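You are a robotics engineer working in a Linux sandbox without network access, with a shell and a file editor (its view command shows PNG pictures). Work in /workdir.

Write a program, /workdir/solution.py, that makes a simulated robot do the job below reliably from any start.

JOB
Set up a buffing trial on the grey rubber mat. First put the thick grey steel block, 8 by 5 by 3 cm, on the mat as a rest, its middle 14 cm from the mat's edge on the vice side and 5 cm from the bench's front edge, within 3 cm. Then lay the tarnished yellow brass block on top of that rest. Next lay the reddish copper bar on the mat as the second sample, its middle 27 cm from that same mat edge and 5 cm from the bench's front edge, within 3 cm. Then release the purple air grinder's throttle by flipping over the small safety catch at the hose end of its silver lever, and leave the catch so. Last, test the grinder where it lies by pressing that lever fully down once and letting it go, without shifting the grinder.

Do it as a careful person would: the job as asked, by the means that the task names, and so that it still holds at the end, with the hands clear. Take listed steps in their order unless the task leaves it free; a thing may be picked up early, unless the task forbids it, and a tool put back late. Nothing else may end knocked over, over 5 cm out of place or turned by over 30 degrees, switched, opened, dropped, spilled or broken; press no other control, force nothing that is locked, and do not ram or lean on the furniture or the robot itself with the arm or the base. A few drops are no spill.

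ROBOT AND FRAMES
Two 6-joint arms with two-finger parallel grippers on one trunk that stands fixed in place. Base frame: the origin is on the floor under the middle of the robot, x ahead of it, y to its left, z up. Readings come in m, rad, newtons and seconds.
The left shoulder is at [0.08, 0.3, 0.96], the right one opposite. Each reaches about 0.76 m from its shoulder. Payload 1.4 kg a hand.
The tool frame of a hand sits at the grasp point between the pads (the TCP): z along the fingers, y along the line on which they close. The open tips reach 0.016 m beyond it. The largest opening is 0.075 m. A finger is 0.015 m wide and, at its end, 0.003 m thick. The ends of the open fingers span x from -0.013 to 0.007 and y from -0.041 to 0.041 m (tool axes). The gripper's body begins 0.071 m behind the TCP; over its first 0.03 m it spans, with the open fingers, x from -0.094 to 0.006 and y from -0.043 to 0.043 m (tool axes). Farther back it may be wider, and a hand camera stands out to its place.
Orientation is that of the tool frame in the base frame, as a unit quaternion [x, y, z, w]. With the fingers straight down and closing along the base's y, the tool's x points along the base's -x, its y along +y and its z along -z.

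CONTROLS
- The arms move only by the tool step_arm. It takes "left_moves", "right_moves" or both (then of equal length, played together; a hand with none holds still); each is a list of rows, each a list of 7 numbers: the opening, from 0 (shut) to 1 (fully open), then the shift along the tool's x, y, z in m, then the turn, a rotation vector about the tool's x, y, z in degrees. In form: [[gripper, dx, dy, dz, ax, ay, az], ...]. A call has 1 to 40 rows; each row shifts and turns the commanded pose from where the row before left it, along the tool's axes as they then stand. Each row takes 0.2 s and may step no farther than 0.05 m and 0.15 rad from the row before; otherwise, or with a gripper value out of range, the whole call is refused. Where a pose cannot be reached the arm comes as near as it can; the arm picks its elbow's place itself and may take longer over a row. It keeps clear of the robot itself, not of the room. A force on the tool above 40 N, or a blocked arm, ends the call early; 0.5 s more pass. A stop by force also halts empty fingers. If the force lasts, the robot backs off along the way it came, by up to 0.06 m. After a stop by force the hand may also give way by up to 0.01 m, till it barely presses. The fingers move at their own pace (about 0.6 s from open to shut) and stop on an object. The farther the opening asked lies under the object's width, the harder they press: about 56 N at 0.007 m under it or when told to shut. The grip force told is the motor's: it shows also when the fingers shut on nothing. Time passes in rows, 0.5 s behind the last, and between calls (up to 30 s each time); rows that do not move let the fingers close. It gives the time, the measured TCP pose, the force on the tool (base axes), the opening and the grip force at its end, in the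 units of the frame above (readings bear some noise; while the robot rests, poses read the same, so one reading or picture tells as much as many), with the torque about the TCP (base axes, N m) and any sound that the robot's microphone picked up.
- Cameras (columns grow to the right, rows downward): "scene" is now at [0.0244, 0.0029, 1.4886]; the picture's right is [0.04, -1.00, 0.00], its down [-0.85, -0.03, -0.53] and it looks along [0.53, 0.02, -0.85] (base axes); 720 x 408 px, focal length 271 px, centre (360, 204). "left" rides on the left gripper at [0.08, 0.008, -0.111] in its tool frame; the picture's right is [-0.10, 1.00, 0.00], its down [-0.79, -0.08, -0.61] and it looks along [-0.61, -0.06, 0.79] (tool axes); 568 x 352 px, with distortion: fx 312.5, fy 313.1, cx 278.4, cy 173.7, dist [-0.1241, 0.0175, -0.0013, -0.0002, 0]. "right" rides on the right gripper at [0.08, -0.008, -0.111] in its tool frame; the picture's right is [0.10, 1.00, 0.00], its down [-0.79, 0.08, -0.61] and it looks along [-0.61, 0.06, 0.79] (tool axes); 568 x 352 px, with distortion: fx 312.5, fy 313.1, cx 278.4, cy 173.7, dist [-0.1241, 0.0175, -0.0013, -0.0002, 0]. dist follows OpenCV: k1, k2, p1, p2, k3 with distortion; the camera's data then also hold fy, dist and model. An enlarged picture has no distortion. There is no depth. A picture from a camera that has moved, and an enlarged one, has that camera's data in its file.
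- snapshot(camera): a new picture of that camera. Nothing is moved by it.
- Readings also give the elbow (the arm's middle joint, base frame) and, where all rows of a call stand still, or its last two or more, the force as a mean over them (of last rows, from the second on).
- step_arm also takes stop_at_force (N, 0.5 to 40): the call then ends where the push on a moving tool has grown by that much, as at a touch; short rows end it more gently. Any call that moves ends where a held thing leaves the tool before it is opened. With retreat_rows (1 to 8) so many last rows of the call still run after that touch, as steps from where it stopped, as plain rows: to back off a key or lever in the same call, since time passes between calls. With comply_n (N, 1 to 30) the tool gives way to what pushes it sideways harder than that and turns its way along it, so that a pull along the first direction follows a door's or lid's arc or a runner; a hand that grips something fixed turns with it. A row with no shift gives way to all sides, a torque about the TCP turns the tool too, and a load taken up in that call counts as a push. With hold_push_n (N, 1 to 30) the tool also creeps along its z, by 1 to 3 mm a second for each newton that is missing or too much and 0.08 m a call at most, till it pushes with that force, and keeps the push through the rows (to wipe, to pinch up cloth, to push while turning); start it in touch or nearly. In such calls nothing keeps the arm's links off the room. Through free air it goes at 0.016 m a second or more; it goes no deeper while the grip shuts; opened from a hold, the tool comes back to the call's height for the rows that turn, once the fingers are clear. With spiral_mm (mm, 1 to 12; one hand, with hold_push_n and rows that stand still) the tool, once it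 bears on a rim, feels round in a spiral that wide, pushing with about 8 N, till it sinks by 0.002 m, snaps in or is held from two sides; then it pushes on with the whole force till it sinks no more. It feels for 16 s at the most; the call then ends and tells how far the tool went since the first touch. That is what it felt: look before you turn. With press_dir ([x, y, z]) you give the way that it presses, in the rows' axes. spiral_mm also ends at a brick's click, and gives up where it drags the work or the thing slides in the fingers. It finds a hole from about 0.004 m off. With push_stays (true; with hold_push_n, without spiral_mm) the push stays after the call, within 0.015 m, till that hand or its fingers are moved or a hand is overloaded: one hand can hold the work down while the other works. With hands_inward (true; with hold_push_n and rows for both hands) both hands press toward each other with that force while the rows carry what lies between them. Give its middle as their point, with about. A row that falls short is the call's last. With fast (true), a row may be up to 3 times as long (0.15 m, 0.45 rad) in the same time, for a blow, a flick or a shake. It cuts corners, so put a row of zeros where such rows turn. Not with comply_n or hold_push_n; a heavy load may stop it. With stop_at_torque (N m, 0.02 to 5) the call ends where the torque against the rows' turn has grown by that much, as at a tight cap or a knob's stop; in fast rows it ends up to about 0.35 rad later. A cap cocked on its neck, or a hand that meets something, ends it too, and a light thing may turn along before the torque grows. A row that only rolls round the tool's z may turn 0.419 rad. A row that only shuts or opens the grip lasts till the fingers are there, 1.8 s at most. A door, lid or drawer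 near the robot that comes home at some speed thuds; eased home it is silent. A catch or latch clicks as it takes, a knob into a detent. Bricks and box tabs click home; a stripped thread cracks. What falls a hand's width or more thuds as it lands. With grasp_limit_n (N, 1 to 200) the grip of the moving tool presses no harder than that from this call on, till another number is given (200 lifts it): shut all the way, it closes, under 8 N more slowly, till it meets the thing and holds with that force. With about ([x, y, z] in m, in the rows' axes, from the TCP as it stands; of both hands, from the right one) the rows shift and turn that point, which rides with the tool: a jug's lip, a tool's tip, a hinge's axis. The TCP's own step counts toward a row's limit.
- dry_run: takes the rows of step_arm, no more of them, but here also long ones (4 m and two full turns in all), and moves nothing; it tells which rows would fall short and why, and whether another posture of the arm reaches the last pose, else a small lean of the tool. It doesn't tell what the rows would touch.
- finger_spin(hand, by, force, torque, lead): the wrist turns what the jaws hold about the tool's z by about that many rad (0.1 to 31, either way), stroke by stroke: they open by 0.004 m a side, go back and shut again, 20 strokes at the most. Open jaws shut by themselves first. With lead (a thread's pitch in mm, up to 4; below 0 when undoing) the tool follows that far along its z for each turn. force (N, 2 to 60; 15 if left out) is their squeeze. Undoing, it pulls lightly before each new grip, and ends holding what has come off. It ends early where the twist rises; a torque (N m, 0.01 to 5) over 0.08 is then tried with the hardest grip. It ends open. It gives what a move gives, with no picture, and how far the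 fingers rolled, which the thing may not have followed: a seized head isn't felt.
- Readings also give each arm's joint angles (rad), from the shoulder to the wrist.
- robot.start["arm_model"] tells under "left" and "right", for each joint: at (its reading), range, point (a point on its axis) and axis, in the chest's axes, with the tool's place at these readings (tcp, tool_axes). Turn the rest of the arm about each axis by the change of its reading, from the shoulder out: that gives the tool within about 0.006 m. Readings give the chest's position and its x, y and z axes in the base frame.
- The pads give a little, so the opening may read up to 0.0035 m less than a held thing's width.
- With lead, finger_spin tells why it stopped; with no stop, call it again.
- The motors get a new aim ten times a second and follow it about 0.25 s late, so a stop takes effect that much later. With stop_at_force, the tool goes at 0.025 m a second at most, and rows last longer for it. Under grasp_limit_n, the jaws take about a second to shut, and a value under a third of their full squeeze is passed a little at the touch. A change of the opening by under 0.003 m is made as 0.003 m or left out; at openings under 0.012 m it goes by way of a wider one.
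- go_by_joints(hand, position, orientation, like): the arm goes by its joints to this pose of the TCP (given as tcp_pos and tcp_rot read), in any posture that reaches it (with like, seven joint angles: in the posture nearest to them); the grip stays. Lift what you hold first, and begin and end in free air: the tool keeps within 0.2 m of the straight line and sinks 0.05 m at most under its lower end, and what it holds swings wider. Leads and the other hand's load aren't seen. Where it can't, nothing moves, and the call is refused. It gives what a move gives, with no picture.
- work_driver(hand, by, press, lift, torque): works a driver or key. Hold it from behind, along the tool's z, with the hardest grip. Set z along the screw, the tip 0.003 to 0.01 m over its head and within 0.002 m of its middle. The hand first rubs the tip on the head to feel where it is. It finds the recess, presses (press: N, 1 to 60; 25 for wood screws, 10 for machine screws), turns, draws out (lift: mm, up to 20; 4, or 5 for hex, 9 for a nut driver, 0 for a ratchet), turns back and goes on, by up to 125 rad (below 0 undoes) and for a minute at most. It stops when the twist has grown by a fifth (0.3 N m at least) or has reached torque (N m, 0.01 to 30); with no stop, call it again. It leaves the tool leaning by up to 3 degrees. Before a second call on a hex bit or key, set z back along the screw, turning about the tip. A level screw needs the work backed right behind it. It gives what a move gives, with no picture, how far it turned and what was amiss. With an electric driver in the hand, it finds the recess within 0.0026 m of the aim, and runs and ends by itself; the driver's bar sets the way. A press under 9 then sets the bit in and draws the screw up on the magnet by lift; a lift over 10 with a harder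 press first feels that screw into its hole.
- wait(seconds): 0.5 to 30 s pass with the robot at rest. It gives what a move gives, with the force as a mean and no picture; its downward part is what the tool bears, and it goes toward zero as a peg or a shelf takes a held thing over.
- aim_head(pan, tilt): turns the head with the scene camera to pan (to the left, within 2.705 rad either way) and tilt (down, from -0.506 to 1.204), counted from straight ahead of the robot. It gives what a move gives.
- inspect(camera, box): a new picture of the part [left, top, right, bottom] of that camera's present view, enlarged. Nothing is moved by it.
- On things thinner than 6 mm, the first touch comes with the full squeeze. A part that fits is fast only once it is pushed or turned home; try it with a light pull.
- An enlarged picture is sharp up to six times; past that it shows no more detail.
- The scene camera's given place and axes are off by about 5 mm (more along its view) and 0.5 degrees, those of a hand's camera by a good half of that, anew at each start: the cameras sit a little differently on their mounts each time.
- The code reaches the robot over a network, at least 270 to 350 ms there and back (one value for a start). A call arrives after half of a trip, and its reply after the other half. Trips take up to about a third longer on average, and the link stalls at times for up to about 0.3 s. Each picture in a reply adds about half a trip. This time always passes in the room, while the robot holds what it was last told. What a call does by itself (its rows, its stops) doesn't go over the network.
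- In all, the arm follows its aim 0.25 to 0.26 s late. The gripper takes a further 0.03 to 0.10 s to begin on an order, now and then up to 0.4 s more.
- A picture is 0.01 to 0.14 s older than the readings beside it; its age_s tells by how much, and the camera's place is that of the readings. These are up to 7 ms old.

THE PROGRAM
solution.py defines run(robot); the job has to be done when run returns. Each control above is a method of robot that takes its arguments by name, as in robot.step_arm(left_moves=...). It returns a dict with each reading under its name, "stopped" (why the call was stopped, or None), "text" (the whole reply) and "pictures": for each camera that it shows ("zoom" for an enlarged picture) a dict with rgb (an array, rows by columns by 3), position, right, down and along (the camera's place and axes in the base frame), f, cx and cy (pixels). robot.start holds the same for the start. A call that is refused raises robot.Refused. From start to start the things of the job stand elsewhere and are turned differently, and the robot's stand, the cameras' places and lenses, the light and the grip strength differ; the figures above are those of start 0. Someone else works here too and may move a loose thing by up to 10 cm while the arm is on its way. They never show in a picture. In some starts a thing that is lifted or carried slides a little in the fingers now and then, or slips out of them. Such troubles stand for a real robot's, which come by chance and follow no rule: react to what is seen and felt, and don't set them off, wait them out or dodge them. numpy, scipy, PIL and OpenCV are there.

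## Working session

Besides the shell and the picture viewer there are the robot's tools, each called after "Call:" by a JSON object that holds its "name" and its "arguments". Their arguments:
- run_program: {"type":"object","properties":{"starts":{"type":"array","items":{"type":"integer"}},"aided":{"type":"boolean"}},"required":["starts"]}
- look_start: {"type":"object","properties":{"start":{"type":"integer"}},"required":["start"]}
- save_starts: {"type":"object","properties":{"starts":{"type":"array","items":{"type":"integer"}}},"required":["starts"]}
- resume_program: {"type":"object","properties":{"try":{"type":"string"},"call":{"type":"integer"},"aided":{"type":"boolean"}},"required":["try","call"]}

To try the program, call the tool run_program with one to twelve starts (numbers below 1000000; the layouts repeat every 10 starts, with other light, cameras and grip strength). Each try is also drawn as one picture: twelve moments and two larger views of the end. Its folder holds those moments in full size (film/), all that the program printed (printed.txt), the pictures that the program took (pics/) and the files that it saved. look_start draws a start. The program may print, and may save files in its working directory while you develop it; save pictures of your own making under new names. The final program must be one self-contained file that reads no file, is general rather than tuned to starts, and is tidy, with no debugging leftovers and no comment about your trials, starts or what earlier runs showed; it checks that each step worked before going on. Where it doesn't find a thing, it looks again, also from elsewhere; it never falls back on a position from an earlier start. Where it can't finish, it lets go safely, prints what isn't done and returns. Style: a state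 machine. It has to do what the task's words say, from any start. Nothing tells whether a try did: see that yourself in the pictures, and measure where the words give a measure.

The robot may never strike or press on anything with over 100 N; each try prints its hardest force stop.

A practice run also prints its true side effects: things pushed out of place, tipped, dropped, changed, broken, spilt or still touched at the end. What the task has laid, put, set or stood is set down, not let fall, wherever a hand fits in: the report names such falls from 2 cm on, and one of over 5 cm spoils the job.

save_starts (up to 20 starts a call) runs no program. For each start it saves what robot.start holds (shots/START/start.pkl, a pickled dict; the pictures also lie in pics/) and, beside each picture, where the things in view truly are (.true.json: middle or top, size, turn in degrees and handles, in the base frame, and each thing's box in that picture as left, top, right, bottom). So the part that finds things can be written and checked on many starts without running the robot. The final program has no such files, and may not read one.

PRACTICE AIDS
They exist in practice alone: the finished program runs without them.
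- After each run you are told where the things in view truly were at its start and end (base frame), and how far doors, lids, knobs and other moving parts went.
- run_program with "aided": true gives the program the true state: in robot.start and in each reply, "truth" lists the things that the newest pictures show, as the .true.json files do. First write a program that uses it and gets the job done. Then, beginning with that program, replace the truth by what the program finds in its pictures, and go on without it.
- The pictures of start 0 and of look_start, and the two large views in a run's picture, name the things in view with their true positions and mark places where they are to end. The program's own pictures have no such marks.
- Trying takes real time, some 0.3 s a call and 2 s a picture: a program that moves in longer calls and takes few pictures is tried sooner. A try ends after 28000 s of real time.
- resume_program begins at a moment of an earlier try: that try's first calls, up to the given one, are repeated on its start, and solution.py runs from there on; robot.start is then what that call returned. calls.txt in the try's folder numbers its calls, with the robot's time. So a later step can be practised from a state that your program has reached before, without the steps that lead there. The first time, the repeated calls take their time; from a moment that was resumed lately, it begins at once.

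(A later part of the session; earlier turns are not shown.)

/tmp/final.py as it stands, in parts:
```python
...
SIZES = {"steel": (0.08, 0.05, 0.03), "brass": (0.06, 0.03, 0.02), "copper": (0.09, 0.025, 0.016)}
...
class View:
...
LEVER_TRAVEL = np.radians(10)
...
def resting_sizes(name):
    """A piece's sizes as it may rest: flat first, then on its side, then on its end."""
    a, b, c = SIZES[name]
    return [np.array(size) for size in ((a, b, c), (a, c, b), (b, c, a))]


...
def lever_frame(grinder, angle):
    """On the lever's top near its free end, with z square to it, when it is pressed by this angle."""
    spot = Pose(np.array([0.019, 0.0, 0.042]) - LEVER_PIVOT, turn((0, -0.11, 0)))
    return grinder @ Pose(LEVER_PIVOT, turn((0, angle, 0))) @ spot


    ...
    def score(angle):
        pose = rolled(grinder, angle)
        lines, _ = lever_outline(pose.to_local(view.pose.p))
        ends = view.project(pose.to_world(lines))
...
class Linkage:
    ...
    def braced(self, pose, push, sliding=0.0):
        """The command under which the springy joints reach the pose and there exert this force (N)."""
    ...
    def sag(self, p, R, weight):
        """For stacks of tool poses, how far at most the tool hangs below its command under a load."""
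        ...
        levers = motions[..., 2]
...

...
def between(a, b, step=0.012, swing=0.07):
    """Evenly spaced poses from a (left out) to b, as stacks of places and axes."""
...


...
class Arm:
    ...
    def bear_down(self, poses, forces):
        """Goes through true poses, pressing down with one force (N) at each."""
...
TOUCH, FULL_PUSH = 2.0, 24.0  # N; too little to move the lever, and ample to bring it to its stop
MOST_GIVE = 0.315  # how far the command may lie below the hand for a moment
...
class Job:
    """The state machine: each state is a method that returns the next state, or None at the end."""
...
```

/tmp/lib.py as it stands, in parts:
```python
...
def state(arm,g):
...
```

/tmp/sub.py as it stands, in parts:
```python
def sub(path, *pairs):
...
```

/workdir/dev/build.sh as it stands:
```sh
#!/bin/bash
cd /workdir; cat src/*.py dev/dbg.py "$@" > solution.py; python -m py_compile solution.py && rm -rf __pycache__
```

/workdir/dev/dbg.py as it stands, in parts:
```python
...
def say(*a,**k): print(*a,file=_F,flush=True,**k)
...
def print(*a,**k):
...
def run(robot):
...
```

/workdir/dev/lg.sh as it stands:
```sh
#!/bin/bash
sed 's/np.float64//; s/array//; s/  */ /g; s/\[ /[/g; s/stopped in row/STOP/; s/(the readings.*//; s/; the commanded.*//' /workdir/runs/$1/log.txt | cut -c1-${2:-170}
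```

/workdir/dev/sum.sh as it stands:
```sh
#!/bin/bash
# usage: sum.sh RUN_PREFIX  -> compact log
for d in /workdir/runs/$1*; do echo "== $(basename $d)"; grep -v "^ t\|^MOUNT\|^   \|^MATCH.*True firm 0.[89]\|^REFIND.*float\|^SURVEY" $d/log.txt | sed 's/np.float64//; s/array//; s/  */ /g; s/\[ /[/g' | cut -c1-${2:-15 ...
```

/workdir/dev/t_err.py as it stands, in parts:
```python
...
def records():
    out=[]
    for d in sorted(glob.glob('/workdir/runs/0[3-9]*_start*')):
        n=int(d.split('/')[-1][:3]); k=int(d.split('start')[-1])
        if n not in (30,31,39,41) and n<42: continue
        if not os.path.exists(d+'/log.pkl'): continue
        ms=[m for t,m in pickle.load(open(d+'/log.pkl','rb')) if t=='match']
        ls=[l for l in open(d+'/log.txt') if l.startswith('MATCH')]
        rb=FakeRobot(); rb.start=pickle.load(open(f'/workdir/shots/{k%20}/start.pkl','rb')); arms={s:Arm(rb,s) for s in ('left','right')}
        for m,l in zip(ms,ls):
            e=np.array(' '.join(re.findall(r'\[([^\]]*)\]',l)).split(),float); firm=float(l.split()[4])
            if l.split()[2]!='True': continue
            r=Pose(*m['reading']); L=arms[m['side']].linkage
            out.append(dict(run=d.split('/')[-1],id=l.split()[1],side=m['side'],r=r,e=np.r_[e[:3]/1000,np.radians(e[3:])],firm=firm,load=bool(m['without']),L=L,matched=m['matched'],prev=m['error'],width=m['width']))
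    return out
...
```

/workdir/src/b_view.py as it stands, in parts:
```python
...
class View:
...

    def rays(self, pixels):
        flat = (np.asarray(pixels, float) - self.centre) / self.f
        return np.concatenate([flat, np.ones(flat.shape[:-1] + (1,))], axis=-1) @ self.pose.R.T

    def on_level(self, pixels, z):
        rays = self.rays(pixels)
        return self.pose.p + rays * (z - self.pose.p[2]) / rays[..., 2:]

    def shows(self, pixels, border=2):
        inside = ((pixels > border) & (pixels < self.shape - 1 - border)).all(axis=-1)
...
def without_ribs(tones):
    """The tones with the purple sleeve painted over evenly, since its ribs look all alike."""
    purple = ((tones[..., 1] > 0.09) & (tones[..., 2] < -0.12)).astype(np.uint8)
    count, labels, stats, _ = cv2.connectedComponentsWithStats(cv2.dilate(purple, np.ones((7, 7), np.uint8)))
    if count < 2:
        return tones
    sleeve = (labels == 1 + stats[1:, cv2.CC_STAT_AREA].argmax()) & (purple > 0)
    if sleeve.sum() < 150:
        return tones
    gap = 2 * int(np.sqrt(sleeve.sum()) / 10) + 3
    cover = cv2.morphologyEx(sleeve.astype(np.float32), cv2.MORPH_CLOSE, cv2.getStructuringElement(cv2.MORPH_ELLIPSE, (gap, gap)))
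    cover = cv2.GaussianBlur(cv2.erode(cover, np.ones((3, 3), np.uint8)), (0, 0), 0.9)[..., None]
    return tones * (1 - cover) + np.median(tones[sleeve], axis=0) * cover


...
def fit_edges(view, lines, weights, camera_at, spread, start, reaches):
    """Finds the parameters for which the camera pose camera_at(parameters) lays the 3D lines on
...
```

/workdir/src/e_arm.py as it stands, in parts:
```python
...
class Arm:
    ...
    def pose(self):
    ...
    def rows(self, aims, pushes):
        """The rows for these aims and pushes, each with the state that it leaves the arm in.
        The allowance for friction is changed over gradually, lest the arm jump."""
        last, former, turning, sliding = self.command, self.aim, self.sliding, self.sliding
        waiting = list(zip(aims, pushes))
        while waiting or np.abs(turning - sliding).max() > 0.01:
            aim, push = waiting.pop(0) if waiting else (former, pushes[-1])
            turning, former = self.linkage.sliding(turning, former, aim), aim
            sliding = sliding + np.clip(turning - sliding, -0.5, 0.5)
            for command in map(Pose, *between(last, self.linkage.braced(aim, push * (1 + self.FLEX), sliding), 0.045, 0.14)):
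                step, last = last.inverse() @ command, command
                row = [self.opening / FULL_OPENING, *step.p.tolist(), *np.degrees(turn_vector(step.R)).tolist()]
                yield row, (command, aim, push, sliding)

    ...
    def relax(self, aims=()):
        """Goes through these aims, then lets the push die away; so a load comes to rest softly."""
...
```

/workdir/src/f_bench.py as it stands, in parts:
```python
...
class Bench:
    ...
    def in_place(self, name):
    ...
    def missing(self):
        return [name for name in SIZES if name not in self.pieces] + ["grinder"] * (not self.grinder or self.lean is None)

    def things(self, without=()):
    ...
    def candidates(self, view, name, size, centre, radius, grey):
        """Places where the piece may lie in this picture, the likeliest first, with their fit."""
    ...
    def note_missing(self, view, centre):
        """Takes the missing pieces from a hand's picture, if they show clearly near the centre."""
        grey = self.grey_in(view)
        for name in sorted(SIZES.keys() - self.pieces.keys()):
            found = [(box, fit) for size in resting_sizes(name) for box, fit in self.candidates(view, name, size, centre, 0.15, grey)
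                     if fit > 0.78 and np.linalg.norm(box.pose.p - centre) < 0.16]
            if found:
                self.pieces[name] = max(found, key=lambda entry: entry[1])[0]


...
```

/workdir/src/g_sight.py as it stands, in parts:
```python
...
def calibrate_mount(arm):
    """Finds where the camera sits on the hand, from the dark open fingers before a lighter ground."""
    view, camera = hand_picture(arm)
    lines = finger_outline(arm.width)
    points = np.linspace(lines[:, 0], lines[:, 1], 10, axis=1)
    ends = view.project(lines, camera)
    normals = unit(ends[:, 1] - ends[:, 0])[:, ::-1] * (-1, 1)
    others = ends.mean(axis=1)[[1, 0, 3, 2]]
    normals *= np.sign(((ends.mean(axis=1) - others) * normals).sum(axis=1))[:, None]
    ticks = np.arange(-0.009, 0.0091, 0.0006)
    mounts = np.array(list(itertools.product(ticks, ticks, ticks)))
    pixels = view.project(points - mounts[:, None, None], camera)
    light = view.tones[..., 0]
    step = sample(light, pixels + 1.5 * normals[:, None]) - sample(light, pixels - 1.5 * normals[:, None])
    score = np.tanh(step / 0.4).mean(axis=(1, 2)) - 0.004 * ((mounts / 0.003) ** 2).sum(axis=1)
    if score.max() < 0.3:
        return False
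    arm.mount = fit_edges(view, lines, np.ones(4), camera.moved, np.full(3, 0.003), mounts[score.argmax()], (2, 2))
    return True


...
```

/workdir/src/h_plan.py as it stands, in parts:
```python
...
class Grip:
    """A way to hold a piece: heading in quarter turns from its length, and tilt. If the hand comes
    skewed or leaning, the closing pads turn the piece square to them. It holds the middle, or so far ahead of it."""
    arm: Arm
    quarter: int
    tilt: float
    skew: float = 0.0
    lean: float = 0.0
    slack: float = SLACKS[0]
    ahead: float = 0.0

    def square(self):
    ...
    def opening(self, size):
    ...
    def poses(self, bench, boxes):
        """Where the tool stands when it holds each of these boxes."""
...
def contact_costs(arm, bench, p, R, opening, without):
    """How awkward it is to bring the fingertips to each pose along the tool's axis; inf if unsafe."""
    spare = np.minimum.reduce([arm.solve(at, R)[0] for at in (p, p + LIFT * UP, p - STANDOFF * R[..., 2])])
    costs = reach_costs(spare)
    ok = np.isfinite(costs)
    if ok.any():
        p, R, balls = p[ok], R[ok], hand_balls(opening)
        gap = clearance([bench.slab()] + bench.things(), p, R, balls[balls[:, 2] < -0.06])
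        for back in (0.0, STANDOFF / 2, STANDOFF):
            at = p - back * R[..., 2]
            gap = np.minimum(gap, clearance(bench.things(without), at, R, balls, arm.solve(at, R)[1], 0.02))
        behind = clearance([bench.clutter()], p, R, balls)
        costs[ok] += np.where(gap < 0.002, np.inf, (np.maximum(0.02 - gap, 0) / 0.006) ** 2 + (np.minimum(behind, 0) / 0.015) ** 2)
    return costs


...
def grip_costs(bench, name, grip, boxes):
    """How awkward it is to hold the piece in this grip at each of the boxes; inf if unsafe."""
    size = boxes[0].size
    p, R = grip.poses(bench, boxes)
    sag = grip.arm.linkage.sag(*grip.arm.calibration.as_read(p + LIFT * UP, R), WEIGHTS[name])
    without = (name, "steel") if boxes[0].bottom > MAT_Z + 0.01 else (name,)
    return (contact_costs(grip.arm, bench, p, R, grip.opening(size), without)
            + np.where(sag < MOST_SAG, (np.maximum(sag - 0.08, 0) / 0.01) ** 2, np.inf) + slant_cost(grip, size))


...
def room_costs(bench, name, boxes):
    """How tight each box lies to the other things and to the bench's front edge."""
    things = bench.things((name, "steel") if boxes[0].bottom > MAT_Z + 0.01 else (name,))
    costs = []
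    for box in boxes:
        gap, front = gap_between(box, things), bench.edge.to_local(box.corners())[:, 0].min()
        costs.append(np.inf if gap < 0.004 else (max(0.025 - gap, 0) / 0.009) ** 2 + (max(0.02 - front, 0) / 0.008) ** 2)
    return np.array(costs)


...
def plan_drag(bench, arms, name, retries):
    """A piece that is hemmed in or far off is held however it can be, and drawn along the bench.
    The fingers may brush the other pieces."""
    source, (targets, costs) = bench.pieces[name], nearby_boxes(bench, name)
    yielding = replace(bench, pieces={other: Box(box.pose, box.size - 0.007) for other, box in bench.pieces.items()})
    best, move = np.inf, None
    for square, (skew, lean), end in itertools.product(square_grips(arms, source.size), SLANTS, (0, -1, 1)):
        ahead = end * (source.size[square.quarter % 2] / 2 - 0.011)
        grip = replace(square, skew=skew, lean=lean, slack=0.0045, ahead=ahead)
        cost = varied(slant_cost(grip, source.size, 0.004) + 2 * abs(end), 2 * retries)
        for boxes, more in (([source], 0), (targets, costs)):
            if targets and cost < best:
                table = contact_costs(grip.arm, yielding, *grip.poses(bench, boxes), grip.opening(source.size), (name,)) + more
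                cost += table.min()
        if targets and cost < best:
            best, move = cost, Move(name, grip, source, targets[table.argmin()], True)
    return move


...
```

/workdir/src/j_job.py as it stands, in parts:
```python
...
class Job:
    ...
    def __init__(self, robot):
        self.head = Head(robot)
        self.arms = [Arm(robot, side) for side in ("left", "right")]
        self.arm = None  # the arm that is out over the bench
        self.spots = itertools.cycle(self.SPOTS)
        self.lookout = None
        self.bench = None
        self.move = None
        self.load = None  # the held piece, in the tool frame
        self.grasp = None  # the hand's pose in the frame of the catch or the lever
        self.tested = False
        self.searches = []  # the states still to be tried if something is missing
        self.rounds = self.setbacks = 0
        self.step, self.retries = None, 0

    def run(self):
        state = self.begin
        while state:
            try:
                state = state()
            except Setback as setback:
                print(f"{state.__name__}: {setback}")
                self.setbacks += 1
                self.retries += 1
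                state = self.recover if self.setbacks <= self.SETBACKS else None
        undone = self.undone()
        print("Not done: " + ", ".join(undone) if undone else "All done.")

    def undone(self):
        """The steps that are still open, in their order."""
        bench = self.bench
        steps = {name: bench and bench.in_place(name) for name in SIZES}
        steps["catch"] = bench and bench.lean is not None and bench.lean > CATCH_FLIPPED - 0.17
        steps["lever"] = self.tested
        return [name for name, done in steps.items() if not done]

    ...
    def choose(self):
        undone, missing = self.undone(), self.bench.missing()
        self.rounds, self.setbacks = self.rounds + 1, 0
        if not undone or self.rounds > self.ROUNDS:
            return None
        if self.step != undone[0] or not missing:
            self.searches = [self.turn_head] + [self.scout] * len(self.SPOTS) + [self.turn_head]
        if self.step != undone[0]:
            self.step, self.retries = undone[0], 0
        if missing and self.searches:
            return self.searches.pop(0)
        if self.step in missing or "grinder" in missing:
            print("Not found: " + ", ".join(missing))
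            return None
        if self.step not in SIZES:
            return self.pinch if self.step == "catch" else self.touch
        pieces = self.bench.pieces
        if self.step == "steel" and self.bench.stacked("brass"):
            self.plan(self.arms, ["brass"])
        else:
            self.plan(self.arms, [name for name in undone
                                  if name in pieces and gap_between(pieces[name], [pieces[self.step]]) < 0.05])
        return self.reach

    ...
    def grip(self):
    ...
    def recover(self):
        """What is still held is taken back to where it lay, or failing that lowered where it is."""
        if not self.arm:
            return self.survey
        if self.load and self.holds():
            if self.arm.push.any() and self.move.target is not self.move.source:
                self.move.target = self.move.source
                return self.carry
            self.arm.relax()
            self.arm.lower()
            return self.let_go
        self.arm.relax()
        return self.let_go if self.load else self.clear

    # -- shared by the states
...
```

```bash
cd /workdir; grep -H "bear_down<stroke" runs/03[7-9]*/log.txt runs/04*/log.txt | sed 's/runs\///; s/\/log.txt//; s/  */ /g; s/p\[.*w74/w74/; s/T\[.*//' | cut -c1-150
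```

```text
038_start5: t561.7 l bear_down<stroke_lever n33 p[664.4 -61.4 995.6] lag[-3. -1.8 0.9][-0.1 0.4 0.1] w75.0 heard: click 
038_start5: t569.2 l bear_down<stroke_lever n33 p[663.5 -62.8 997.1] lag[-3.9 -3.2 2.4][-0.6 0.1 0.1] w75.0 heard: click 
038_start5: t576.7 l bear_down<stroke_lever n33 p[663.4 -63.1 995.1] lag[-4. -3.5 0.4][ 0.1 0.4 -0.2] w75.0 heard: click 
038_start5: t584.1 l bear_down<stroke_lever n33 p[665.4 -63.3 995.4] lag[-2. -3.7 0.7][ 0.1 0.4 -0.1] w75.0 heard: click 
038_start5: t591.7 l bear_down<stroke_lever n33 p[664.6 -62.9 994.3] lag[-2.8 -3.3 -0.4][-0.7 0.1 0. ] w75.0 heard: click 
038_start5: t599.4 l bear_down<stroke_lever n33 p[663.8 -62.8 993.9] lag[-3.6 -3.2 -0.8][-0.6 -0.1 -0. ] w75.0 heard: click, thud 
038_start5: t603.7 l bear_down<stroke_lever n33 w74.4 stopped in row 18 (left hand): the arm was blocked (hand on something outside); the commanded po
039_start50: t360.8 l bear_down<stroke_lever n33 w74.8 heard: click, thud 
039_start51: t452.9 l bear_down<stroke_lever n33 w74.9 heard: click, thud 
039_start57: t365.0 l bear_down<stroke_lever n33 w74.4 heard: click, thud 
039_start58: t397.8 l bear_down<stroke_lever n33 w74.8 heard: click, thud 
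039_start59: t426.9 l bear_down<stroke_lever n33 w74.8 heard: click, thud 
041_start56: t681.3 l bear_down<stroke_lever n33 w74.7 heard: click, thud 
042_start61: t415.0 l bear_down<stroke_lever n33 w74.7 heard: click, thud 
042_start62: t396.7 l bear_down<stroke_lever n33 w74.7 heard: click, thud 
042_start63: t418.6 l bear_down<stroke_lever n33 w74.9 heard: click, thud 
042_start64: t334.0 l bear_down<stroke_lever n33 p[570.2 34.5 993.3] lag[ 1. -1.5 0.8][-0.6 -0.4 -0.3] w75.0 heard: click, thud 
042_start65: t538.0 l bear_down<stroke_lever n33 w74.9 heard: click, thud 
042_start66: t479.6 l bear_down<stroke_lever n33 w74.9 heard: click, thud 
045_start32: t337.7 l bear_down<stroke_lever n33 w74.8 heard: click, thud 
045_start44: t355.6 l bear_down<stroke_lever n33 p[563.3 40.4 992.7] lag[ 0.5 -0.8 0.4][-0.2 -0.2 0. ] w75.0 heard: click, thud 
045_start67: t322.7 l bear_down<stroke_lever n33 w74.7 stopped in row 17 (left hand): the arm was blocked (hand on something outside); the commanded p
045_start68: t475.9 l bear_down<stroke_lever n33 w74.9 heard: click, thud 
045_start69: t402.6 l bear_down<stroke_lever n33 p[612.4 -24.3 993.8] lag[-0.2 -0.8 0.3][-0.4 -0.4 0.1] w75.0 heard: click, thud 
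045_start70: t350.9 l bear_down<stroke_lever n33 p[570.3 30.5 993.6] lag[ 0.4 -2. 0.8][-0.4 -0. 0.4] w75.0 heard: click, thud 
```

```bash
cd /workdir; grep -n -i "peak\|give\|spind\|stroke" runs/038_start5/log.txt | cut -c1-200 | tail -24; ls runs/038_start5 | head; grep -n "def experiment" -A28 runs/038_start5/solution.py 2>/dev/null | tail -40
```

```text
23: t561.7 l bear_down<stroke_lever n33 p[664.4 -61.4 995.6] lag[-3.  -1.8  0.9][-0.1  0.4  0.1] w75.0  heard: click 
26: t569.2 l bear_down<stroke_lever n33 p[663.5 -62.8 997.1] lag[-3.9 -3.2  2.4][-0.6  0.1  0.1] w75.0  heard: click 
29: t576.7 l bear_down<stroke_lever n33 p[663.4 -63.1 995.1] lag[-4.  -3.5  0.4][ 0.1  0.4 -0.2] w75.0  heard: click 
32: t584.1 l bear_down<stroke_lever n33 p[665.4 -63.3 995.4] lag[-2.  -3.7  0.7][ 0.1  0.4 -0.1] w75.0  heard: click 
35: t591.7 l bear_down<stroke_lever n33 p[664.6 -62.9 994.3] lag[-2.8 -3.3 -0.4][-0.7  0.1  0. ] w75.0  heard: click 
38: t599.4 l bear_down<stroke_lever n33 p[663.8 -62.8 993.9] lag[-3.6 -3.2 -0.8][-0.6 -0.1 -0. ] w75.0  heard: click, thud 
41: t603.7 l bear_down<stroke_lever n33 p[663.8 -55.6 995.5] lag[-3.6  4.   0.8][-14.7  -2.4   0. ] w74.4 stopped in row 18 (left hand): the arm was blocked (hand on something outside); the commanded 
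calls.txt
d01_mount.png
d02_mount.png
d03_survey.png
d04_match.png
d05_survey.png
film
film.png
log.pkl
log.txt
2071:def experiment(robot):
2072-    job=_T['job']=Job(robot); job.SETBACKS=_T.get('setbacks',5); job.run()
2073-def _resumed(robot,k,src=None,lean=None):
2074-    s=_pk.load(open(f'/workdir/shots/{k%20}/start.pkl','rb'))
2075-    robot.start.setdefault('arm_model',s['arm_model']); robot.start['pictures']=s['pictures']
2076-    job=_T['job']=Job(robot); job.SETBACKS=_T.get('setbacks',2)
2077-    def begin():
2078-        for arm in job.arms: arm.set_opening(FULL_OPENING); calibrate_mount(arm)
2079-        job.bench=job.head.find_bench()
2080-        if src:
2081-            b=[m for t,m in _pk.load(open(f'/workdir/runs/{src}/log.pkl','rb')) if t=='match'][-1]['bench']
2082-            job.bench.pieces={n:Box(Pose(*x[0]),x[1]) for n,x in b['pieces'].items()}
2083-        return job.survey
2084-    job.begin=begin
2085-    return job
2086:def experiment(robot):
2087-    job=_resumed(robot,5,"031_start5"); job.SETBACKS=1
2088-    globals()['MOST_GIVE']=9
2089-    def press():
2090-        arm=job.arm
2091-        g=feel_lever(arm,job.bench.grinder,job.grasp)
2092-        try:
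2093-          for peak in (10,12,14,16,18,20,23,25,27,29,31,33):
2094-            h=lever_frame(g,LEVER_TRAVEL)@job.grasp
2095-            c=arm.linkage.braced(h,-peak*1.055*UP)
2096-            say('TRY',peak,'lag',np.linalg.norm(c.p-h.p).round(3),np.linalg.norm(turn_vector(c.R@h.R.T)).round(3),'sag',arm.linkage.sag(h.p,h.R,peak).round(3))
2097-            stroke_lever(arm,g,job.grasp,peak)
2098-        finally:
2099-            job.tested=True
2100-            arm.relax(arm.aims_toward(arm.pose.moved(0.07 * UP), 1.0, 0.018))
2101-        return job.clear
2102-    job.press=press; job.run()
```

```bash
cd /workdir; sed -n 18,44p runs/038_start5/log.txt | sed 's/  */ /g' | cut -c1-170; grep -n "def stroke_lever" -A12 runs/038_start5/solution.py; grep -h "l [0-9]*\.[0-9] g" runs/02[3-9]*/log.txt runs/03[0-7]*/log.txt | grep -c "l 10"; grep -H "press.* l [1-9]" runs/0[23]*/log.txt | wc -l
```

```text
 t550.4 l close_in<settle n1 p[ 670.5 -56.8 1005.4] lag[-2.7 -4.3 -1.4][ 0.1 0.3 -0.2] w75.0 
 t552.0 l close_in<touch n4 p[668.6 -56.3 998. ] lag[-4.3 -3.7 3.9][-0.2 0. -0.2] w75.0 
 t554.2 l bear_down<feel_lever n7 p[667.5 -59.6 994.8] lag[-2.6 -2.6 0.6][-0.2 0.2 -0.1] w74.9 
 press tip [15.7 2.1 44.1] w74.9 F2.0 [-1.6 1.7 2.6] c 63.9 l -0.0 g [0. 0. 0.] roll 0
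TRY 10 lag 0.147 0.423 sag 0.176
 t561.7 l bear_down<stroke_lever n33 p[664.4 -61.4 995.6] lag[-3. -1.8 0.9][-0.1 0.4 0.1] w75.0 heard: click 
 press tip [13.4 5.1 45. ] w75.0 F0.0 [-4.9 3.5 -0.8] c 64.2 l -0.0 g [-0.2 1. 0. ] roll -2 heard: click
TRY 12 lag 0.176 0.508 sag 0.208
 t569.2 l bear_down<stroke_lever n33 p[663.5 -62.8 997.1] lag[-3.9 -3.2 2.4][-0.6 0.1 0.1] w75.0 heard: click 
 press tip [11.6 5.4 46.4] w75.0 F0.0 [-7.5 7.9 -0.7] c 64.4 l -0.0 g [-0.2 1. 0. ] roll -2 heard: click
TRY 14 lag 0.204 0.593 sag 0.239
 t576.7 l bear_down<stroke_lever n33 p[663.4 -63.1 995.1] lag[-4. -3.5 0.4][ 0.1 0.4 -0.2] w75.0 heard: click 
 press tip [11.8 5.8 44.5] w75.0 F0.0 [-2.2 2.8 1.3] c 64.6 l -0.0 g [-0.2 1. 0. ] roll -2 heard: click
TRY 16 lag 0.232 0.677 sag 0.271
 t584.1 l bear_down<stroke_lever n33 p[665.4 -63.3 995.4] lag[-2. -3.7 0.7][ 0.1 0.4 -0.1] w75.0 heard: click 
 press tip [11.9 3.8 44.8] w75.0 F0.0 [-6.7 6.2 1.2] c 64.7 l -0.0 g [-0.2 1. 0. ] roll -1 heard: click
TRY 18 lag 0.26 0.762 sag 0.303
 t591.7 l bear_down<stroke_lever n33 p[664.6 -62.9 994.3] lag[-2.8 -3.3 -0.4][-0.7 0.1 0. ] w75.0 heard: click 
 press tip [11.7 4.3 43.6] w75.0 F0.0 [ 1. 0.2 -0.7] c 64.8 l -0.0 g [-0.2 1. 0. ] roll -1 heard: click
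TRY 20 lag 0.287 0.846 sag 0.334
 t599.4 l bear_down<stroke_lever n33 p[663.8 -62.8 993.9] lag[-3.6 -3.2 -0.8][-0.6 -0.1 -0. ] w75.0 heard: click, thud 
 press tip [11.7 5. 43.2] w75.0 F0.0 [-4.8 3.7 -0.8] c 64.9 l -0.0 g [-0.2 1. 0. ] roll -2 heard: click, thud
TRY 23 lag 0.326 0.973 sag 0.382
 t603.7 l bear_down<stroke_lever n33 p[663.8 -55.6 995.5] lag[-3.6 4. 0.8][-14.7 -2.4 0. ] w74.4 stopped in row 18 (left hand): the arm was blocked (hand on something out
 press tip [ 8.8 2.9 44.2] w74.4 F0.0 [-8. 6.2 3.7] c 64.9 l -0.0 g [0. 0. 0.] roll 0 heard: click, thud stopped in row 18 (left hand): the arm was blocked (hand on somet
 t605.7 l relax<press n6 p[ 672.3 -62. 1015.6] lag[ 8.5 -6.4 -49.9][ 6.4 7.1 -0.5] w75.0 stops so far: 1 
 press tip [ 7.8 -0.6 64.9] w75.0 F0.0 [ 0.5 -0.2 -2.2] c 64.9 l -0.0 g [ 0.2 -1. 0. ] roll 2
1650:def stroke_lever(arm, grinder, grasp, peak):
1651-    """Presses the lever and lets it up again in one call. The arm would count as blocked if it
1652-    were left pressing, or if it gave way too far."""
1653-    hand, tried = lever_frame(grinder, LEVER_TRAVEL) @ grasp, np.linspace(0, peak, 4)
1654-    peak = np.interp(MOST_GIVE, [arm.linkage.sag(hand.p, hand.R, force) for force in tried], tried)
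1655-    rising = np.linspace(TOUCH, peak, 16)
1656-    forces = np.r_[rising[1:], rising[-2::-1], TOUCH / 2, 0, 0]
1657-    angles = np.interp(forces, (0.2 * peak, 0.6 * peak), (0, LEVER_TRAVEL))
1658-    arm.bear_down([lever_frame(grinder, angle) @ grasp for angle in angles], forces)
1659-
1660-
1661-
1662-# ---------------------------------------------------------------- the job
1
20
```

```bash
cd /workdir; ls /tmp/sub.py && PYTHONPATH=/tmp python - <<'E'
from sub import sub
sub('src/b_view.py',
('''    def on_level(self, pixels, z):
        rays = self.rays(pixels)
        return self.pose.p + rays * (z - self.pose.p[2]) / rays[..., 2:]

''',''),
('''    def rays(self, pixels):
        flat = (np.asarray(pixels, float) - self.centre) / self.f
        return np.concatenate([flat, np.ones(flat.shape[:-1] + (1,))], axis=-1) @ self.pose.R.T

''',''),
('''    cover = cv2.morphologyEx(sleeve.astype(np.float32), cv2.MORPH_CLOSE, cv2.getStructuringElement(cv2.MORPH_ELLIPSE, (gap, gap)))
''','''    brush = cv2.getStructuringElement(cv2.MORPH_ELLIPSE, (gap, gap))
    cover = cv2.morphologyEx(sleeve.astype(np.float32), cv2.MORPH_CLOSE, brush)
'''))
sub('src/e_arm.py',
('''            for command in map(Pose, *between(last, self.linkage.braced(aim, push * (1 + self.FLEX), sliding), 0.045, 0.14)):
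''','''            braced = self.linkage.braced(aim, push * (1 + self.FLEX), sliding)
            for command in map(Pose, *between(last, braced, 0.045, 0.14)):
'''))
sub('src/f_bench.py',
('''        return [name for name in SIZES if name not in self.pieces] + ["grinder"] * (not self.grinder or self.lean is None)
''','''        pieces = [name for name in SIZES if name not in self.pieces]
        return pieces if self.grinder and self.lean is not None else pieces + ["grinder"]
'''),
('''            found = [(box, fit) for size in resting_sizes(name) for box, fit in self.candidates(view, name, size, centre, 0.15, grey)
''','''            found = [(box, fit) for size in resting_sizes(name)
                     for box, fit in self.candidates(view, name, size, centre, 0.15, grey)
'''))
sub('src/h_plan.py',
('''        costs[ok] += np.where(gap < 0.002, np.inf, (np.maximum(0.02 - gap, 0) / 0.006) ** 2 + (np.minimum(behind, 0) / 0.015) ** 2)
''','''        tight = (np.maximum(0.02 - gap, 0) / 0.006) ** 2 + (np.minimum(behind, 0) / 0.015) ** 2
        costs[ok] += np.where(gap < 0.002, np.inf, tight)
'''),
('''        costs.append(np.inf if gap < 0.004 else (max(0.025 - gap, 0) / 0.009) ** 2 + (max(0.02 - front, 0) / 0.008) ** 2)
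''','''        tight = (max(0.025 - gap, 0) / 0.009) ** 2 + (max(0.02 - front, 0) / 0.008) ** 2
        costs.append(np.inf if gap < 0.004 else tight)
'''),
('''                table = contact_costs(grip.arm, yielding, *grip.poses(bench, boxes), grip.opening(source.size), (name,)) + more
''','''                p, R = grip.poses(bench, boxes)
                table = contact_costs(grip.arm, yielding, p, R, grip.opening(source.size), (name,)) + more
'''),
('''    """A way to hold a piece: heading in quarter turns from its length, and tilt. If the hand comes
    skewed or leaning, the closing pads turn the piece square to them. It holds the middle, or so far ahead of it."""
''','''    """A way to hold a piece: heading in quarter turns from its length, and tilt. If the hand comes
    skewed or leaning, the closing pads turn the piece square to them. The pads lie `ahead` of its middle."""
'''))
sub('src/g_sight.py',
('''    if score.max() < 0.3:
        return False
    arm.mount = fit_edges(view, lines, np.ones(4), camera.moved, np.full(3, 0.003), mounts[score.argmax()], (2, 2))
    return True
''','''    if score.max() > 0.3:
        arm.mount = fit_edges(view, lines, np.ones(4), camera.moved, np.full(3, 0.003), mounts[score.argmax()], (2, 2))
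'''))
sub('src/j_job.py',
('''        self.grasp = None  # the hand's''','''        self.fallen = None  # a piece that slipped out is laid anew, wherever it has landed
        self.grasp = None  # the hand's'''),
('''        steps = {name: bench and bench.in_place(name) for name in SIZES}
''','''        steps = {name: bench and bench.in_place(name) and name != self.fallen for name in SIZES}
'''),
('''        self.rounds, self.setbacks = self.rounds + 1, 0
''','''        self.rounds, self.setbacks, self.fallen = self.rounds + 1, 0, None
'''),
('''        self.arm.relax()
        return self.let_go if self.load else self.clear
''','''        self.arm.relax()
        if not self.load:
            return self.clear
        self.fallen = self.move.name
        return self.let_go
'''),
('''            except Setback as setback:
                print(f"{state.__name__}: {setback}")
''','''            except Exception as trouble:  # whatever it is, the hand has to let go and get clear
                print(f"{state.__name__}: {trouble}")
'''))
E
grep -n "rays\|on_level" src/*.py dev/dbg.py dev/trace.py; awk 'length>120 {print FILENAME":"FNR": "length}' src/*.py; grep -n "mount" dev/dbg.py | cut -c1-220
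```

```text
/tmp/sub.py
src/d_body.py:14:    heading, tilt, lean = np.broadcast_arrays(heading, tilt, lean)
src/d_body.py:94:        places, axes = (np.stack(np.broadcast_arrays(*stack), axis=-2) for stack in ((self.base, *places), (UP, *axes)))
51:    keep('match',dict(rgb=view.rgb,f=view.f,centre=view.centre,pose=(view.pose.p,view.pose.R),hidden=view.hidden>0.5,reading=(arm.reading.p,arm.reading.R),error=arm.error,matched=arm.matched,focus=focus,without=withou
71:def _mount(r,t,arm):
72:    v,cam=_T['pic']; n=_save(_draw(v,finger_outline(arm.width),cam.moved(arm.mount)),'mount'); say('MOUNT',n,arm.side,r,arm.mount*1000)
73:_wrap(None,'calibrate_mount',_mount)
```

```bash
cd /workdir; cat > /tmp/e2.py <<'E'
def experiment(robot):
    job=_T['job']=Job(robot); job.ROUNDS=14
    done=set(); lg=job.let_go
    def let_go():
        if job.move.name not in done and job.bench.in_place(job.move.name):
            done.add(job.move.name); job.fallen=job.move.name; say('FALLEN',job.fallen)
        return lg()
    job.let_go=let_go
    def stroke(arm, grinder, grasp):
        hand, tried = lever_frame(grinder, LEVER_TRAVEL) @ grasp, np.array([0, FULL_PUSH])
        peak = np.interp(MOST_GIVE, [arm.linkage.sag(hand.p, hand.R, force) for force in tried], tried)
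        say('PEAK',peak)
        rising = np.linspace(TOUCH, peak, 16)
        for forces in (rising[1:6],rising[6:8],rising[8:10],rising[10:12],np.r_[rising[10::-1],1,0,0]):
            angles = np.interp(forces, (0.2 * peak, 0.6 * peak), (0, LEVER_TRAVEL))
            arm.bear_down([lever_frame(grinder, angle) @ grasp for angle in angles], forces)
        arm.clicked=True
    globals()['stroke_lever']=stroke
    job.run()
E
dev/build.sh dev/trace.py /tmp/e2.py; tail -12 dev/dbg.py | cut -c1-200
```

```text
    g=m.grip; say('PLAN'+' DRAG'*m.dragged,name,'a%.0f'%(g.ahead*1000),g.arm.side,'q',g.quarter,'t%.0f s%.0f l%.0f'%tuple(np.degrees([g.tilt,g.skew,g.lean])),'to',b.edge.to_local(m.target.pose.p)*1000
_wrap(None,'plan_move',_plan)
_wrap(Head,'confirm',lambda r,t,h,b,name,box:say('    confirm',name,round(r[1],2),(r[0].pose.p-box.pose.p)*1000))
_print=print
def print(*a,**k):
    _print(*a,**k)
    if 'file' not in k: _print('PRINT',*a,file=_F,flush=True)
_run=run
def run(robot):
    try: globals().get('experiment',_run)(robot)
    except Exception: say(_tb.format_exc()); _print('EXCEPTION',_tb.format_exc()[-300:])
    finally: _pk.dump(LOG, open('log.pkl','wb'))
```

Call:
{"name": "run_program", "arguments": {"starts": [75,71], "aided": true}}

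```text
start 75: the program ran to its end; ended at 859 s after 430 calls; force stops 0; side effects: none; picture: runs/046_start75/film.png
truly, at the start (base frame, m): rough steel block middle [0.54, 0.121, 0.895], turned -142.0 degrees; rubber bench mat top [0.575, -0.26, 0.888], turned -90.0 degrees; tarnished brass block middle [0.645, 0.107, 0.89], turned -25.0 degrees; tarnished copper bar middle [0.578, 0.218, 0.888], turned 0.0 degrees; throttle safety catch middle [0.643, -0.137, 0.948], turned to -0.0 degrees (shut 0.0, open 65.0); throttle lever middle [0.651, -0.099, 0.942], turned to -0.0 degrees (shut 0.0, open 10.0); vice handle middle [0.374, 0.338, 0.933], turned to -39.4 degrees (shut 0.0, open 360.0); vice tommy bar middle [0.371, 0.38, 0.882], slid to -0.0 (shut 0.0, open 0.132); lamp power switch middle [0.479, -0.1, 0.767], turned to 14.0 degrees (shut -14.0, open 14.0); air hose coupler middle [0.63, -0.197, 0.908], turned -12.0 degrees; coupler locking sleeve middle [0.634, -0.176, 0.908], slid to -0.0 (shut 0.0, open 0.005); vice jaw middle [0.468, 0.338, 0.955], slid to -0.0004 (shut -0.036, open 0.07); aluminium workpiece middle [0.48, 0.335, 1.023], turned -90.0 degrees; rubber bench mat middle [0.731, -0.344, 0.884], turned -91.0 degrees; air die grinder middle [0.652, -0.093, 0.912], turned -12.0 degrees; grinder spindle middle [0.681, 0.036, 0.909], turned to 0.0 degrees (shut 0.0, open 360.0)
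truly, at the end (base frame, m): rough steel block middle [0.552, -0.121, 0.903], turned -98.0 degrees; rubber bench mat top [0.575, -0.26, 0.888], turned -90.0 degrees; tarnished brass block middle [0.553, -0.121, 0.928], turned 74.0 degrees; tarnished copper bar middle [0.551, -0.252, 0.896], turned 67.0 degrees; throttle safety catch middle [0.647, -0.124, 0.944], turned to 64.0 degrees (shut 0.0, open 65.0); throttle lever middle [0.653, -0.099, 0.943], turned to -0.0 degrees (shut 0.0, open 10.0); vice handle middle [0.374, 0.338, 0.933], turned to -39.4 degrees (shut 0.0, open 360.0); vice tommy bar middle [0.371, 0.38, 0.882], slid to -0.0 (shut 0.0, open 0.132); aluminium workpiece middle [0.48, 0.335, 1.023], turned -90.0 degrees; vice jaw middle [0.468, 0.338, 0.955], slid to -0.0004 (shut -0.036, open 0.07)
truly, parts that move: throttle safety catch turns from 0 (shut) to 65 (open) degrees: -0 at the start, -0 to 64.1 on the way, 64 at the end; throttle lever turns from 0 (shut) to 10 (open) degrees: -0 at the start, -0 to -0 on the way, -0 at the end; vice handle turns from 0 (shut) to 360 (open) degrees: -39.4 at the start, -39.4 to -39.4 on the way, -39.4 at the end; vice tommy bar slides from 0 (shut) to 132 (open) mm: -0 at the start, -0 to -0 on the way, -0 at the end; lamp power switch turns from -14 (shut) to 14 (open) degrees: 14 at the start, 14 to 14 on the way, 14 at the end; coupler locking sleeve slides from 0 (shut) to 5 (open) mm: -0 at the start, -0 to -0 on the way, -0 at the end; vice jaw slides from -36 (shut) to 70 (open) mm: -0.4 at the start, -0.4 to -0.4 on the way, -0.4 at the end; grinder spindle turns from 0 (shut) to 360 (open) degrees: 0 at the start, 0 to 0 on the way, 0 at the end
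carry: the right arm was stopped in row 8 (right hand): the held thing left the tool; the commanded pose is now the measured one
lift: the right arm was stopped in row 21 (right hand): the held thing left the tool; the commanded pose is now the measured one
carry: the right arm was stopped in row 4 (right hand): the held thing left the tool; the commanded pose is now the measured one
lift: the right arm was stopped in row 3 (right hand): the held thing left the tool; the commanded pose is now the measured one
Not done: lever

start 71: the program ran to its end; ended at 586 s after 293 calls; force stops 0; side effects: none; picture: runs/046_start71/film.png
truly, at the start (base frame, m): rough steel block middle [0.488, 0.159, 0.895], turned -40.0 degrees; rubber bench mat top [0.525, -0.21, 0.888], turned -90.0 degrees; tarnished brass block middle [0.622, 0.182, 0.89], turned 45.0 degrees; tarnished copper bar middle [0.588, 0.26, 0.888], turned 0.0 degrees; throttle lever middle [0.601, -0.049, 0.942], turned to -0.0 degrees (shut 0.0, open 10.0); vice jaw middle [0.418, 0.388, 0.955], slid to -0.0004 (shut -0.036, open 0.07); vice handle middle [0.324, 0.388, 0.933], turned to -39.4 degrees (shut 0.0, open 360.0); vice tommy bar middle [0.321, 0.43, 0.882], slid to -0.0 (shut 0.0, open 0.132); air hose coupler middle [0.58, -0.147, 0.908], turned -12.0 degrees; coupler locking sleeve middle [0.584, -0.126, 0.908], slid to -0.0 (shut 0.0, open 0.005); fine buffing disc middle [0.635, 0.107, 0.909], turned -12.0 degrees; grinder spindle middle [0.631, 0.086, 0.909], turned to 0.0 degrees (shut 0.0, open 360.0); lamp power switch middle [0.429, -0.05, 0.767], turned to 14.0 degrees (shut -14.0, open 14.0); rubber bench mat middle [0.681, -0.294, 0.884], turned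 -91.0 degrees; air die grinder middle [0.602, -0.043, 0.912], turned -12.0 degrees; steel bushing middle [0.725, 0.088, 0.888], turned -90.0 degrees
truly, at the end (base frame, m): rough steel block middle [0.491, -0.062, 0.903], turned -75.0 degrees; rubber bench mat top [0.525, -0.21, 0.888], turned -90.0 degrees; tarnished brass block middle [0.493, -0.063, 0.928], turned -74.0 degrees; tarnished copper bar middle [0.499, -0.209, 0.896], turned 67.0 degrees; throttle lever middle [0.605, -0.05, 0.942], turned to -0.0 degrees (shut 0.0, open 10.0); vice handle middle [0.324, 0.388, 0.933], turned to -39.4 degrees (shut 0.0, open 360.0); vice tommy bar middle [0.321, 0.43, 0.882], slid to -0.0 (shut 0.0, open 0.132); aluminium workpiece middle [0.43, 0.385, 1.023], turned -90.0 degrees; vice jaw middle [0.418, 0.388, 0.955], slid to -0.0004 (shut -0.036, open 0.07)
truly, parts that move: throttle lever turns from 0 (shut) to 10 (open) degrees: -0 at the start, -0 to 6.6 on the way, -0 at the end; vice jaw slides from -36 (shut) to 70 (open) mm: -0.4 at the start, -0.4 to -0.4 on the way, -0.4 at the end; vice handle turns from 0 (shut) to 360 (open) degrees: -39.4 at the start, -39.4 to -39.4 on the way, -39.4 at the end; vice tommy bar slides from 0 (shut) to 132 (open) mm: -0 at the start, -0 to -0 on the way, -0 at the end; coupler locking sleeve slides from 0 (shut) to 5 (open) mm: -0 at the start, -0 to -0 on the way, -0 at the end; grinder spindle turns from 0 (shut) to 360 (open) degrees: 0 at the start, 0 to 13766.1 on the way, 13766.1 at the end; lamp power switch turns from -14 (shut) to 14 (open) degrees: 14 at the start, 14 to 14 on the way, 14 at the end; throttle safety catch turns from 0 (shut) to 65 (open) degrees: -0 at the start, -0 to 64.6 on the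 way, 64.4 at the end
lay: the left arm was stopped in row 4 (left hand): the arm was blocked; the commanded pose is now the measured one
press: the left arm was stopped in row 2 (left hand): the arm was blocked (hand on something outside); the commanded pose is now the measured one
press: the left arm was stopped in row 2 (left hand): the arm was blocked (hand on something outside); the commanded pose is now the measured one
All done.
```

```bash
cd /workdir; dev/sum.sh 046 170 | grep -v "^LOAD"; dev/lg.sh 046_start71 170 | grep -B14 -A12 "PRINT lay"
```

```text
== 046_start71
PLAN steel a0 left q 2 t45 s0 l0 to [50. -140. 23.] 97 1s
PLAN steel a0 left q 2 t40 s0 l0 to [50. -140. 23.] 105 1s
PRINT lay: the left arm was stopped in row 4 (left hand): the arm was blocked; the commanded pose is now the measured one
PLAN brass a0 left q 0 t49 s-22 l-11 to [41.4 -127.2 48. ] -75 6s
FALLEN brass
PLAN brass a0 left q 0 t45 s0 l0 to [41.4 -127.3 48. ] -75 2s
PLAN brass a0 left q 0 t40 s0 l0 to [41.4 -127.3 48. ] -75 1s
PLAN copper a0 left q 0 t29 s0 l0 to [85. 45. 8.] 30 3s
PLAN copper a0 right q 0 t49 s0 l0 to [50. -270. 16.] 60 1s
PLAN copper a0 right q 0 t53 s0 l0 to [50. -270. 16.] 60 1s
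FALLEN copper
PLAN copper a0 right q 0 t29 s0 l0 to [50. -270. 16.] 67 0s
TOUCH left [-86. 0. 117.]
TOUCH left [-7.4 -81. 180. ]
PEAK 20.229535724591422
PRINT press: the left arm was stopped in row 2 (left hand): the arm was blocked (hand on something outside); the commanded pose is now the measured one
TOUCH left [-7.4 -81. 180. ]
PEAK 20.183062487683323
PRINT press: the left arm was stopped in row 2 (left hand): the arm was blocked (hand on something outside); the commanded pose is now the measured one
PRINT All done.
SURVEY d42 8s g (([155.9, -89.8, 29. ]), '82 roll 4 lean 48') steel[41.5 -127.2 23. ]-75 brass[43.3 -127.1 48. ]-74 copper[49.9 -272.7 16. ]68
 t581.3
== 046_start75
PLAN steel a0 left q 0 t45 s0 l0 to [50. -35. 23.] 0 2s
MATCH d05 True firm 0.78 err [0.4 -4.3 -9.3][0.9 -1.1 -1.7] step 9.4 1.5 seen 0.23
PLAN steel a0 right q 0 t40 s0 l0 to [50. -140. 23.] 75 1s
PRINT carry: the right arm was stopped in row 8 (right hand): the held thing left the tool; the commanded pose is now the measured one
PLAN steel a0 right q 0 t35 s0 l0 to [50. -140. 23.] 75 1s
PRINT lift: the right arm was stopped in row 21 (right hand): the held thing left the tool; the commanded pose is now the measured one
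PLAN steel a0 right q 0 t40 s0 l0 to [50. -140. 23.] 82 1s
PLAN steel a0 right q 0 t35 s0 l0 to [50. -140. 23.] 75 1s
FALLEN steel
PLAN steel a0 right q 0 t49 s0 l0 to [50. -140. 23.] 82 1s
PLAN brass a0 left q 2 t45 s0 l0 to [50. -35. 18.] 180 4s
PLAN brass a0 right q 2 t40 s0 l0 to [53.9 -136.6 48. ] -113 1s
FALLEN brass
PLAN brass a0 right q 2 t40 s0 l0 to [52.8 -136.4 48. ] -113 1s
PLAN brass a0 right q 2 t40 s0 l0 to [52.8 -136.4 48. ] -106 1s
PLAN copper a0 left q 0 t45 s0 l0 to [85. 45. 8.] 15 3s
PLAN copper a0 left q 0 t45 s0 l0 to [85. 45. 8.] 15 2s
PLAN copper a0 right q 0 t53 s0 l0 to [50. -270. 16.] 60 1s
PLAN copper a0 right q 0 t53 s0 l0 to [50. -270. 16.] 60 0s
FALLEN copper
PLAN copper a0 right q 0 t35 s0 l0 to [50. -270. 16.] 67 1s
PRINT carry: the right arm was stopped in row 4 (right hand): the held thing left the tool; the commanded pose is now the measured one
PLAN copper a0 right q 0 t35 s0 l0 to [50. -270. 16.] 67 1s
PLAN copper a0 right q 0 t49 s0 l0 to [50. -270. 16.] 67 1s
PRINT lift: the right arm was stopped in row 3 (right hand): the held thing left the tool; the commanded pose is now the measured one
PLAN copper a0 right q 0 t35 s0 l0 to [50. -270. 16.] 67 1s
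PLAN copper a0 right q 0 t45 s0 l0 to [50. -270. 16.] 67 1s
TOUCH right [-90. 0. 115.]
PRINT Not done: lever
SURVEY d66 11s g (([158.7, -90.9, 29. ]), '78 roll 1 lean 50') steel[53.2 -136.6 23. ]82 brass[54.9 -136.2 48. ]74 copper[53.6 -268.1 16. ]67
 t854.2
 t 63.1 l close_in<approach n7 p[464.1 166.1 917.4] lag[-2.9 -0. -2.5][0.4 0.3 -0. ] w71.1 T[488. 159. 895.]
 t 65.0 l close_in<approach n5 p[478.3 159.4 904. ] lag[-1.2 0.4 -0.7][0.4 0.1 0.2] w71.1 T[488. 159. 895.]
 t 66.3 l close_in<approach n2 p[483.3 155. 899.5] lag[1.6 -0.2 2.8][-0.1 -0.7 0.3] w71.1 T[488. 159. 895.]
 t 68.0 l close_in<settle n1 p[478.9 154.8 894.6] lag[-0.5 -0.9 0.4][0.2 0. 0.2] w71.1 T[488. 159. 895.]
 t 69.6 l close_in<settle n1 p[480.8 156.1 895.1] lag[0.2 -0.3 -0.4][0.2 -0.1 0.2] w71.1 T[488. 159. 895.]
 t 71.3 l set_opening<grip n1 p[480.6 156. 895.1] lag[0. -0.4 -0.4][0.2 -0.1 0.2] w49.8 T[488. 159. 895.]
 t 76.6 l lift<lift n22 p[482.2 155.2 922.9] lag[3.4 -1.1 -0.2][0.1 -1. 0. ] w49.8 T[490. 159. 921.]
 t 80.3 l follow<travel n13 p[488.6 -53.2 968.4] lag[4.5 -2.8 7.3][-0.9 -1.4 -0.1] w49.8 T[496. -49. 968.]
LOAD d06 [-0.5 -2. -0.7] [0. -1.5 0. ] 0.88
MATCH d07 True firm 0.86 err [-2.5 11.5 -14.1][3. 3.6 -0.3] step 7.3 0.7 seen 0.23
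 t 86.2 l close_in<lay n8 p[492.6 -74.9 934. ] lag[4.9 -3.7 5.6][-0.9 -1.7 -0.1] w49.8 T[502. -76. 931.]
 t 87.8 l close_in<settle n2 p[491.8 -73.9 922.4] lag[4.6 -3.2 -1.3][-0.5 -1.2 0.2] w49.8 T[500. -75. 918.]
 t 89.4 l close_in<settle n1 p[489.4 -73.2 925.6] lag[1.9 -2.2 -2.8][-0.2 -0.5 0. ] w49.8 T[497. -75. 921.]
 t 91.5 l close_in<settle n1 p[484.3 -62.4 909.4] lag[-6.2 10.5 -25.7][3.9 2.9 1. ] w49.8 STOP 4 (left hand): the arm was blocked
PRINT lay: the left arm was STOP 4 (left hand): the arm was blocked
 t 92.7 l relax<recover n2 p[484.4 -62.3 909.4] lag[0.1 0.1 0. ][0. 0. 0.] w49.8 stops so far: 1 T[491. -62. 904.]
 t 94.3 l lower<recover n4 p[484. -63.5 907.8] lag[-0.4 -1.1 14.6][-0.3 -0.6 0. ] w49.8 stops so far: 1 T[491. -62. 903.]
 t 95.8 l set_opening<let_go n1 p[496.1 -75.8 915.8] lag[11.2 -13. 23.9][-3.8 -3.8 -0.4] w71.1 stops so far: 1 T[491. -62. 903.]
 t 98.0 l follow<park n6 p[487.2 -46.9 963.1] lag[0.1 -2.2 -2.9][-0.1 0.2 -0.4] w71.1 stops so far: 1 T[491. -62. 903.]
 t104.6 l follow<travel n24 p[196.9 474.9 1044.6] lag[4.6 0.6 -5.6][-0.7 0.1 -0.2] w71.1 stops so far: 1 T[491. -62. 903.]
 confirm steel 0.03 [3. 2.2 -0. ]
 confirm steel 0.25 [-1.3 -0.6 0. ]
 confirm steel 0.88 [0.1 -0.1 -0. ]
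 confirm steel 0.88 [-0.6 0.6 0. ]
 confirm steel 0.46 [0.1 2. -0. ]
 confirm brass 0.93 [-0. 0. 0.]
 confirm copper 0.88 [0. 0. 0.]
```

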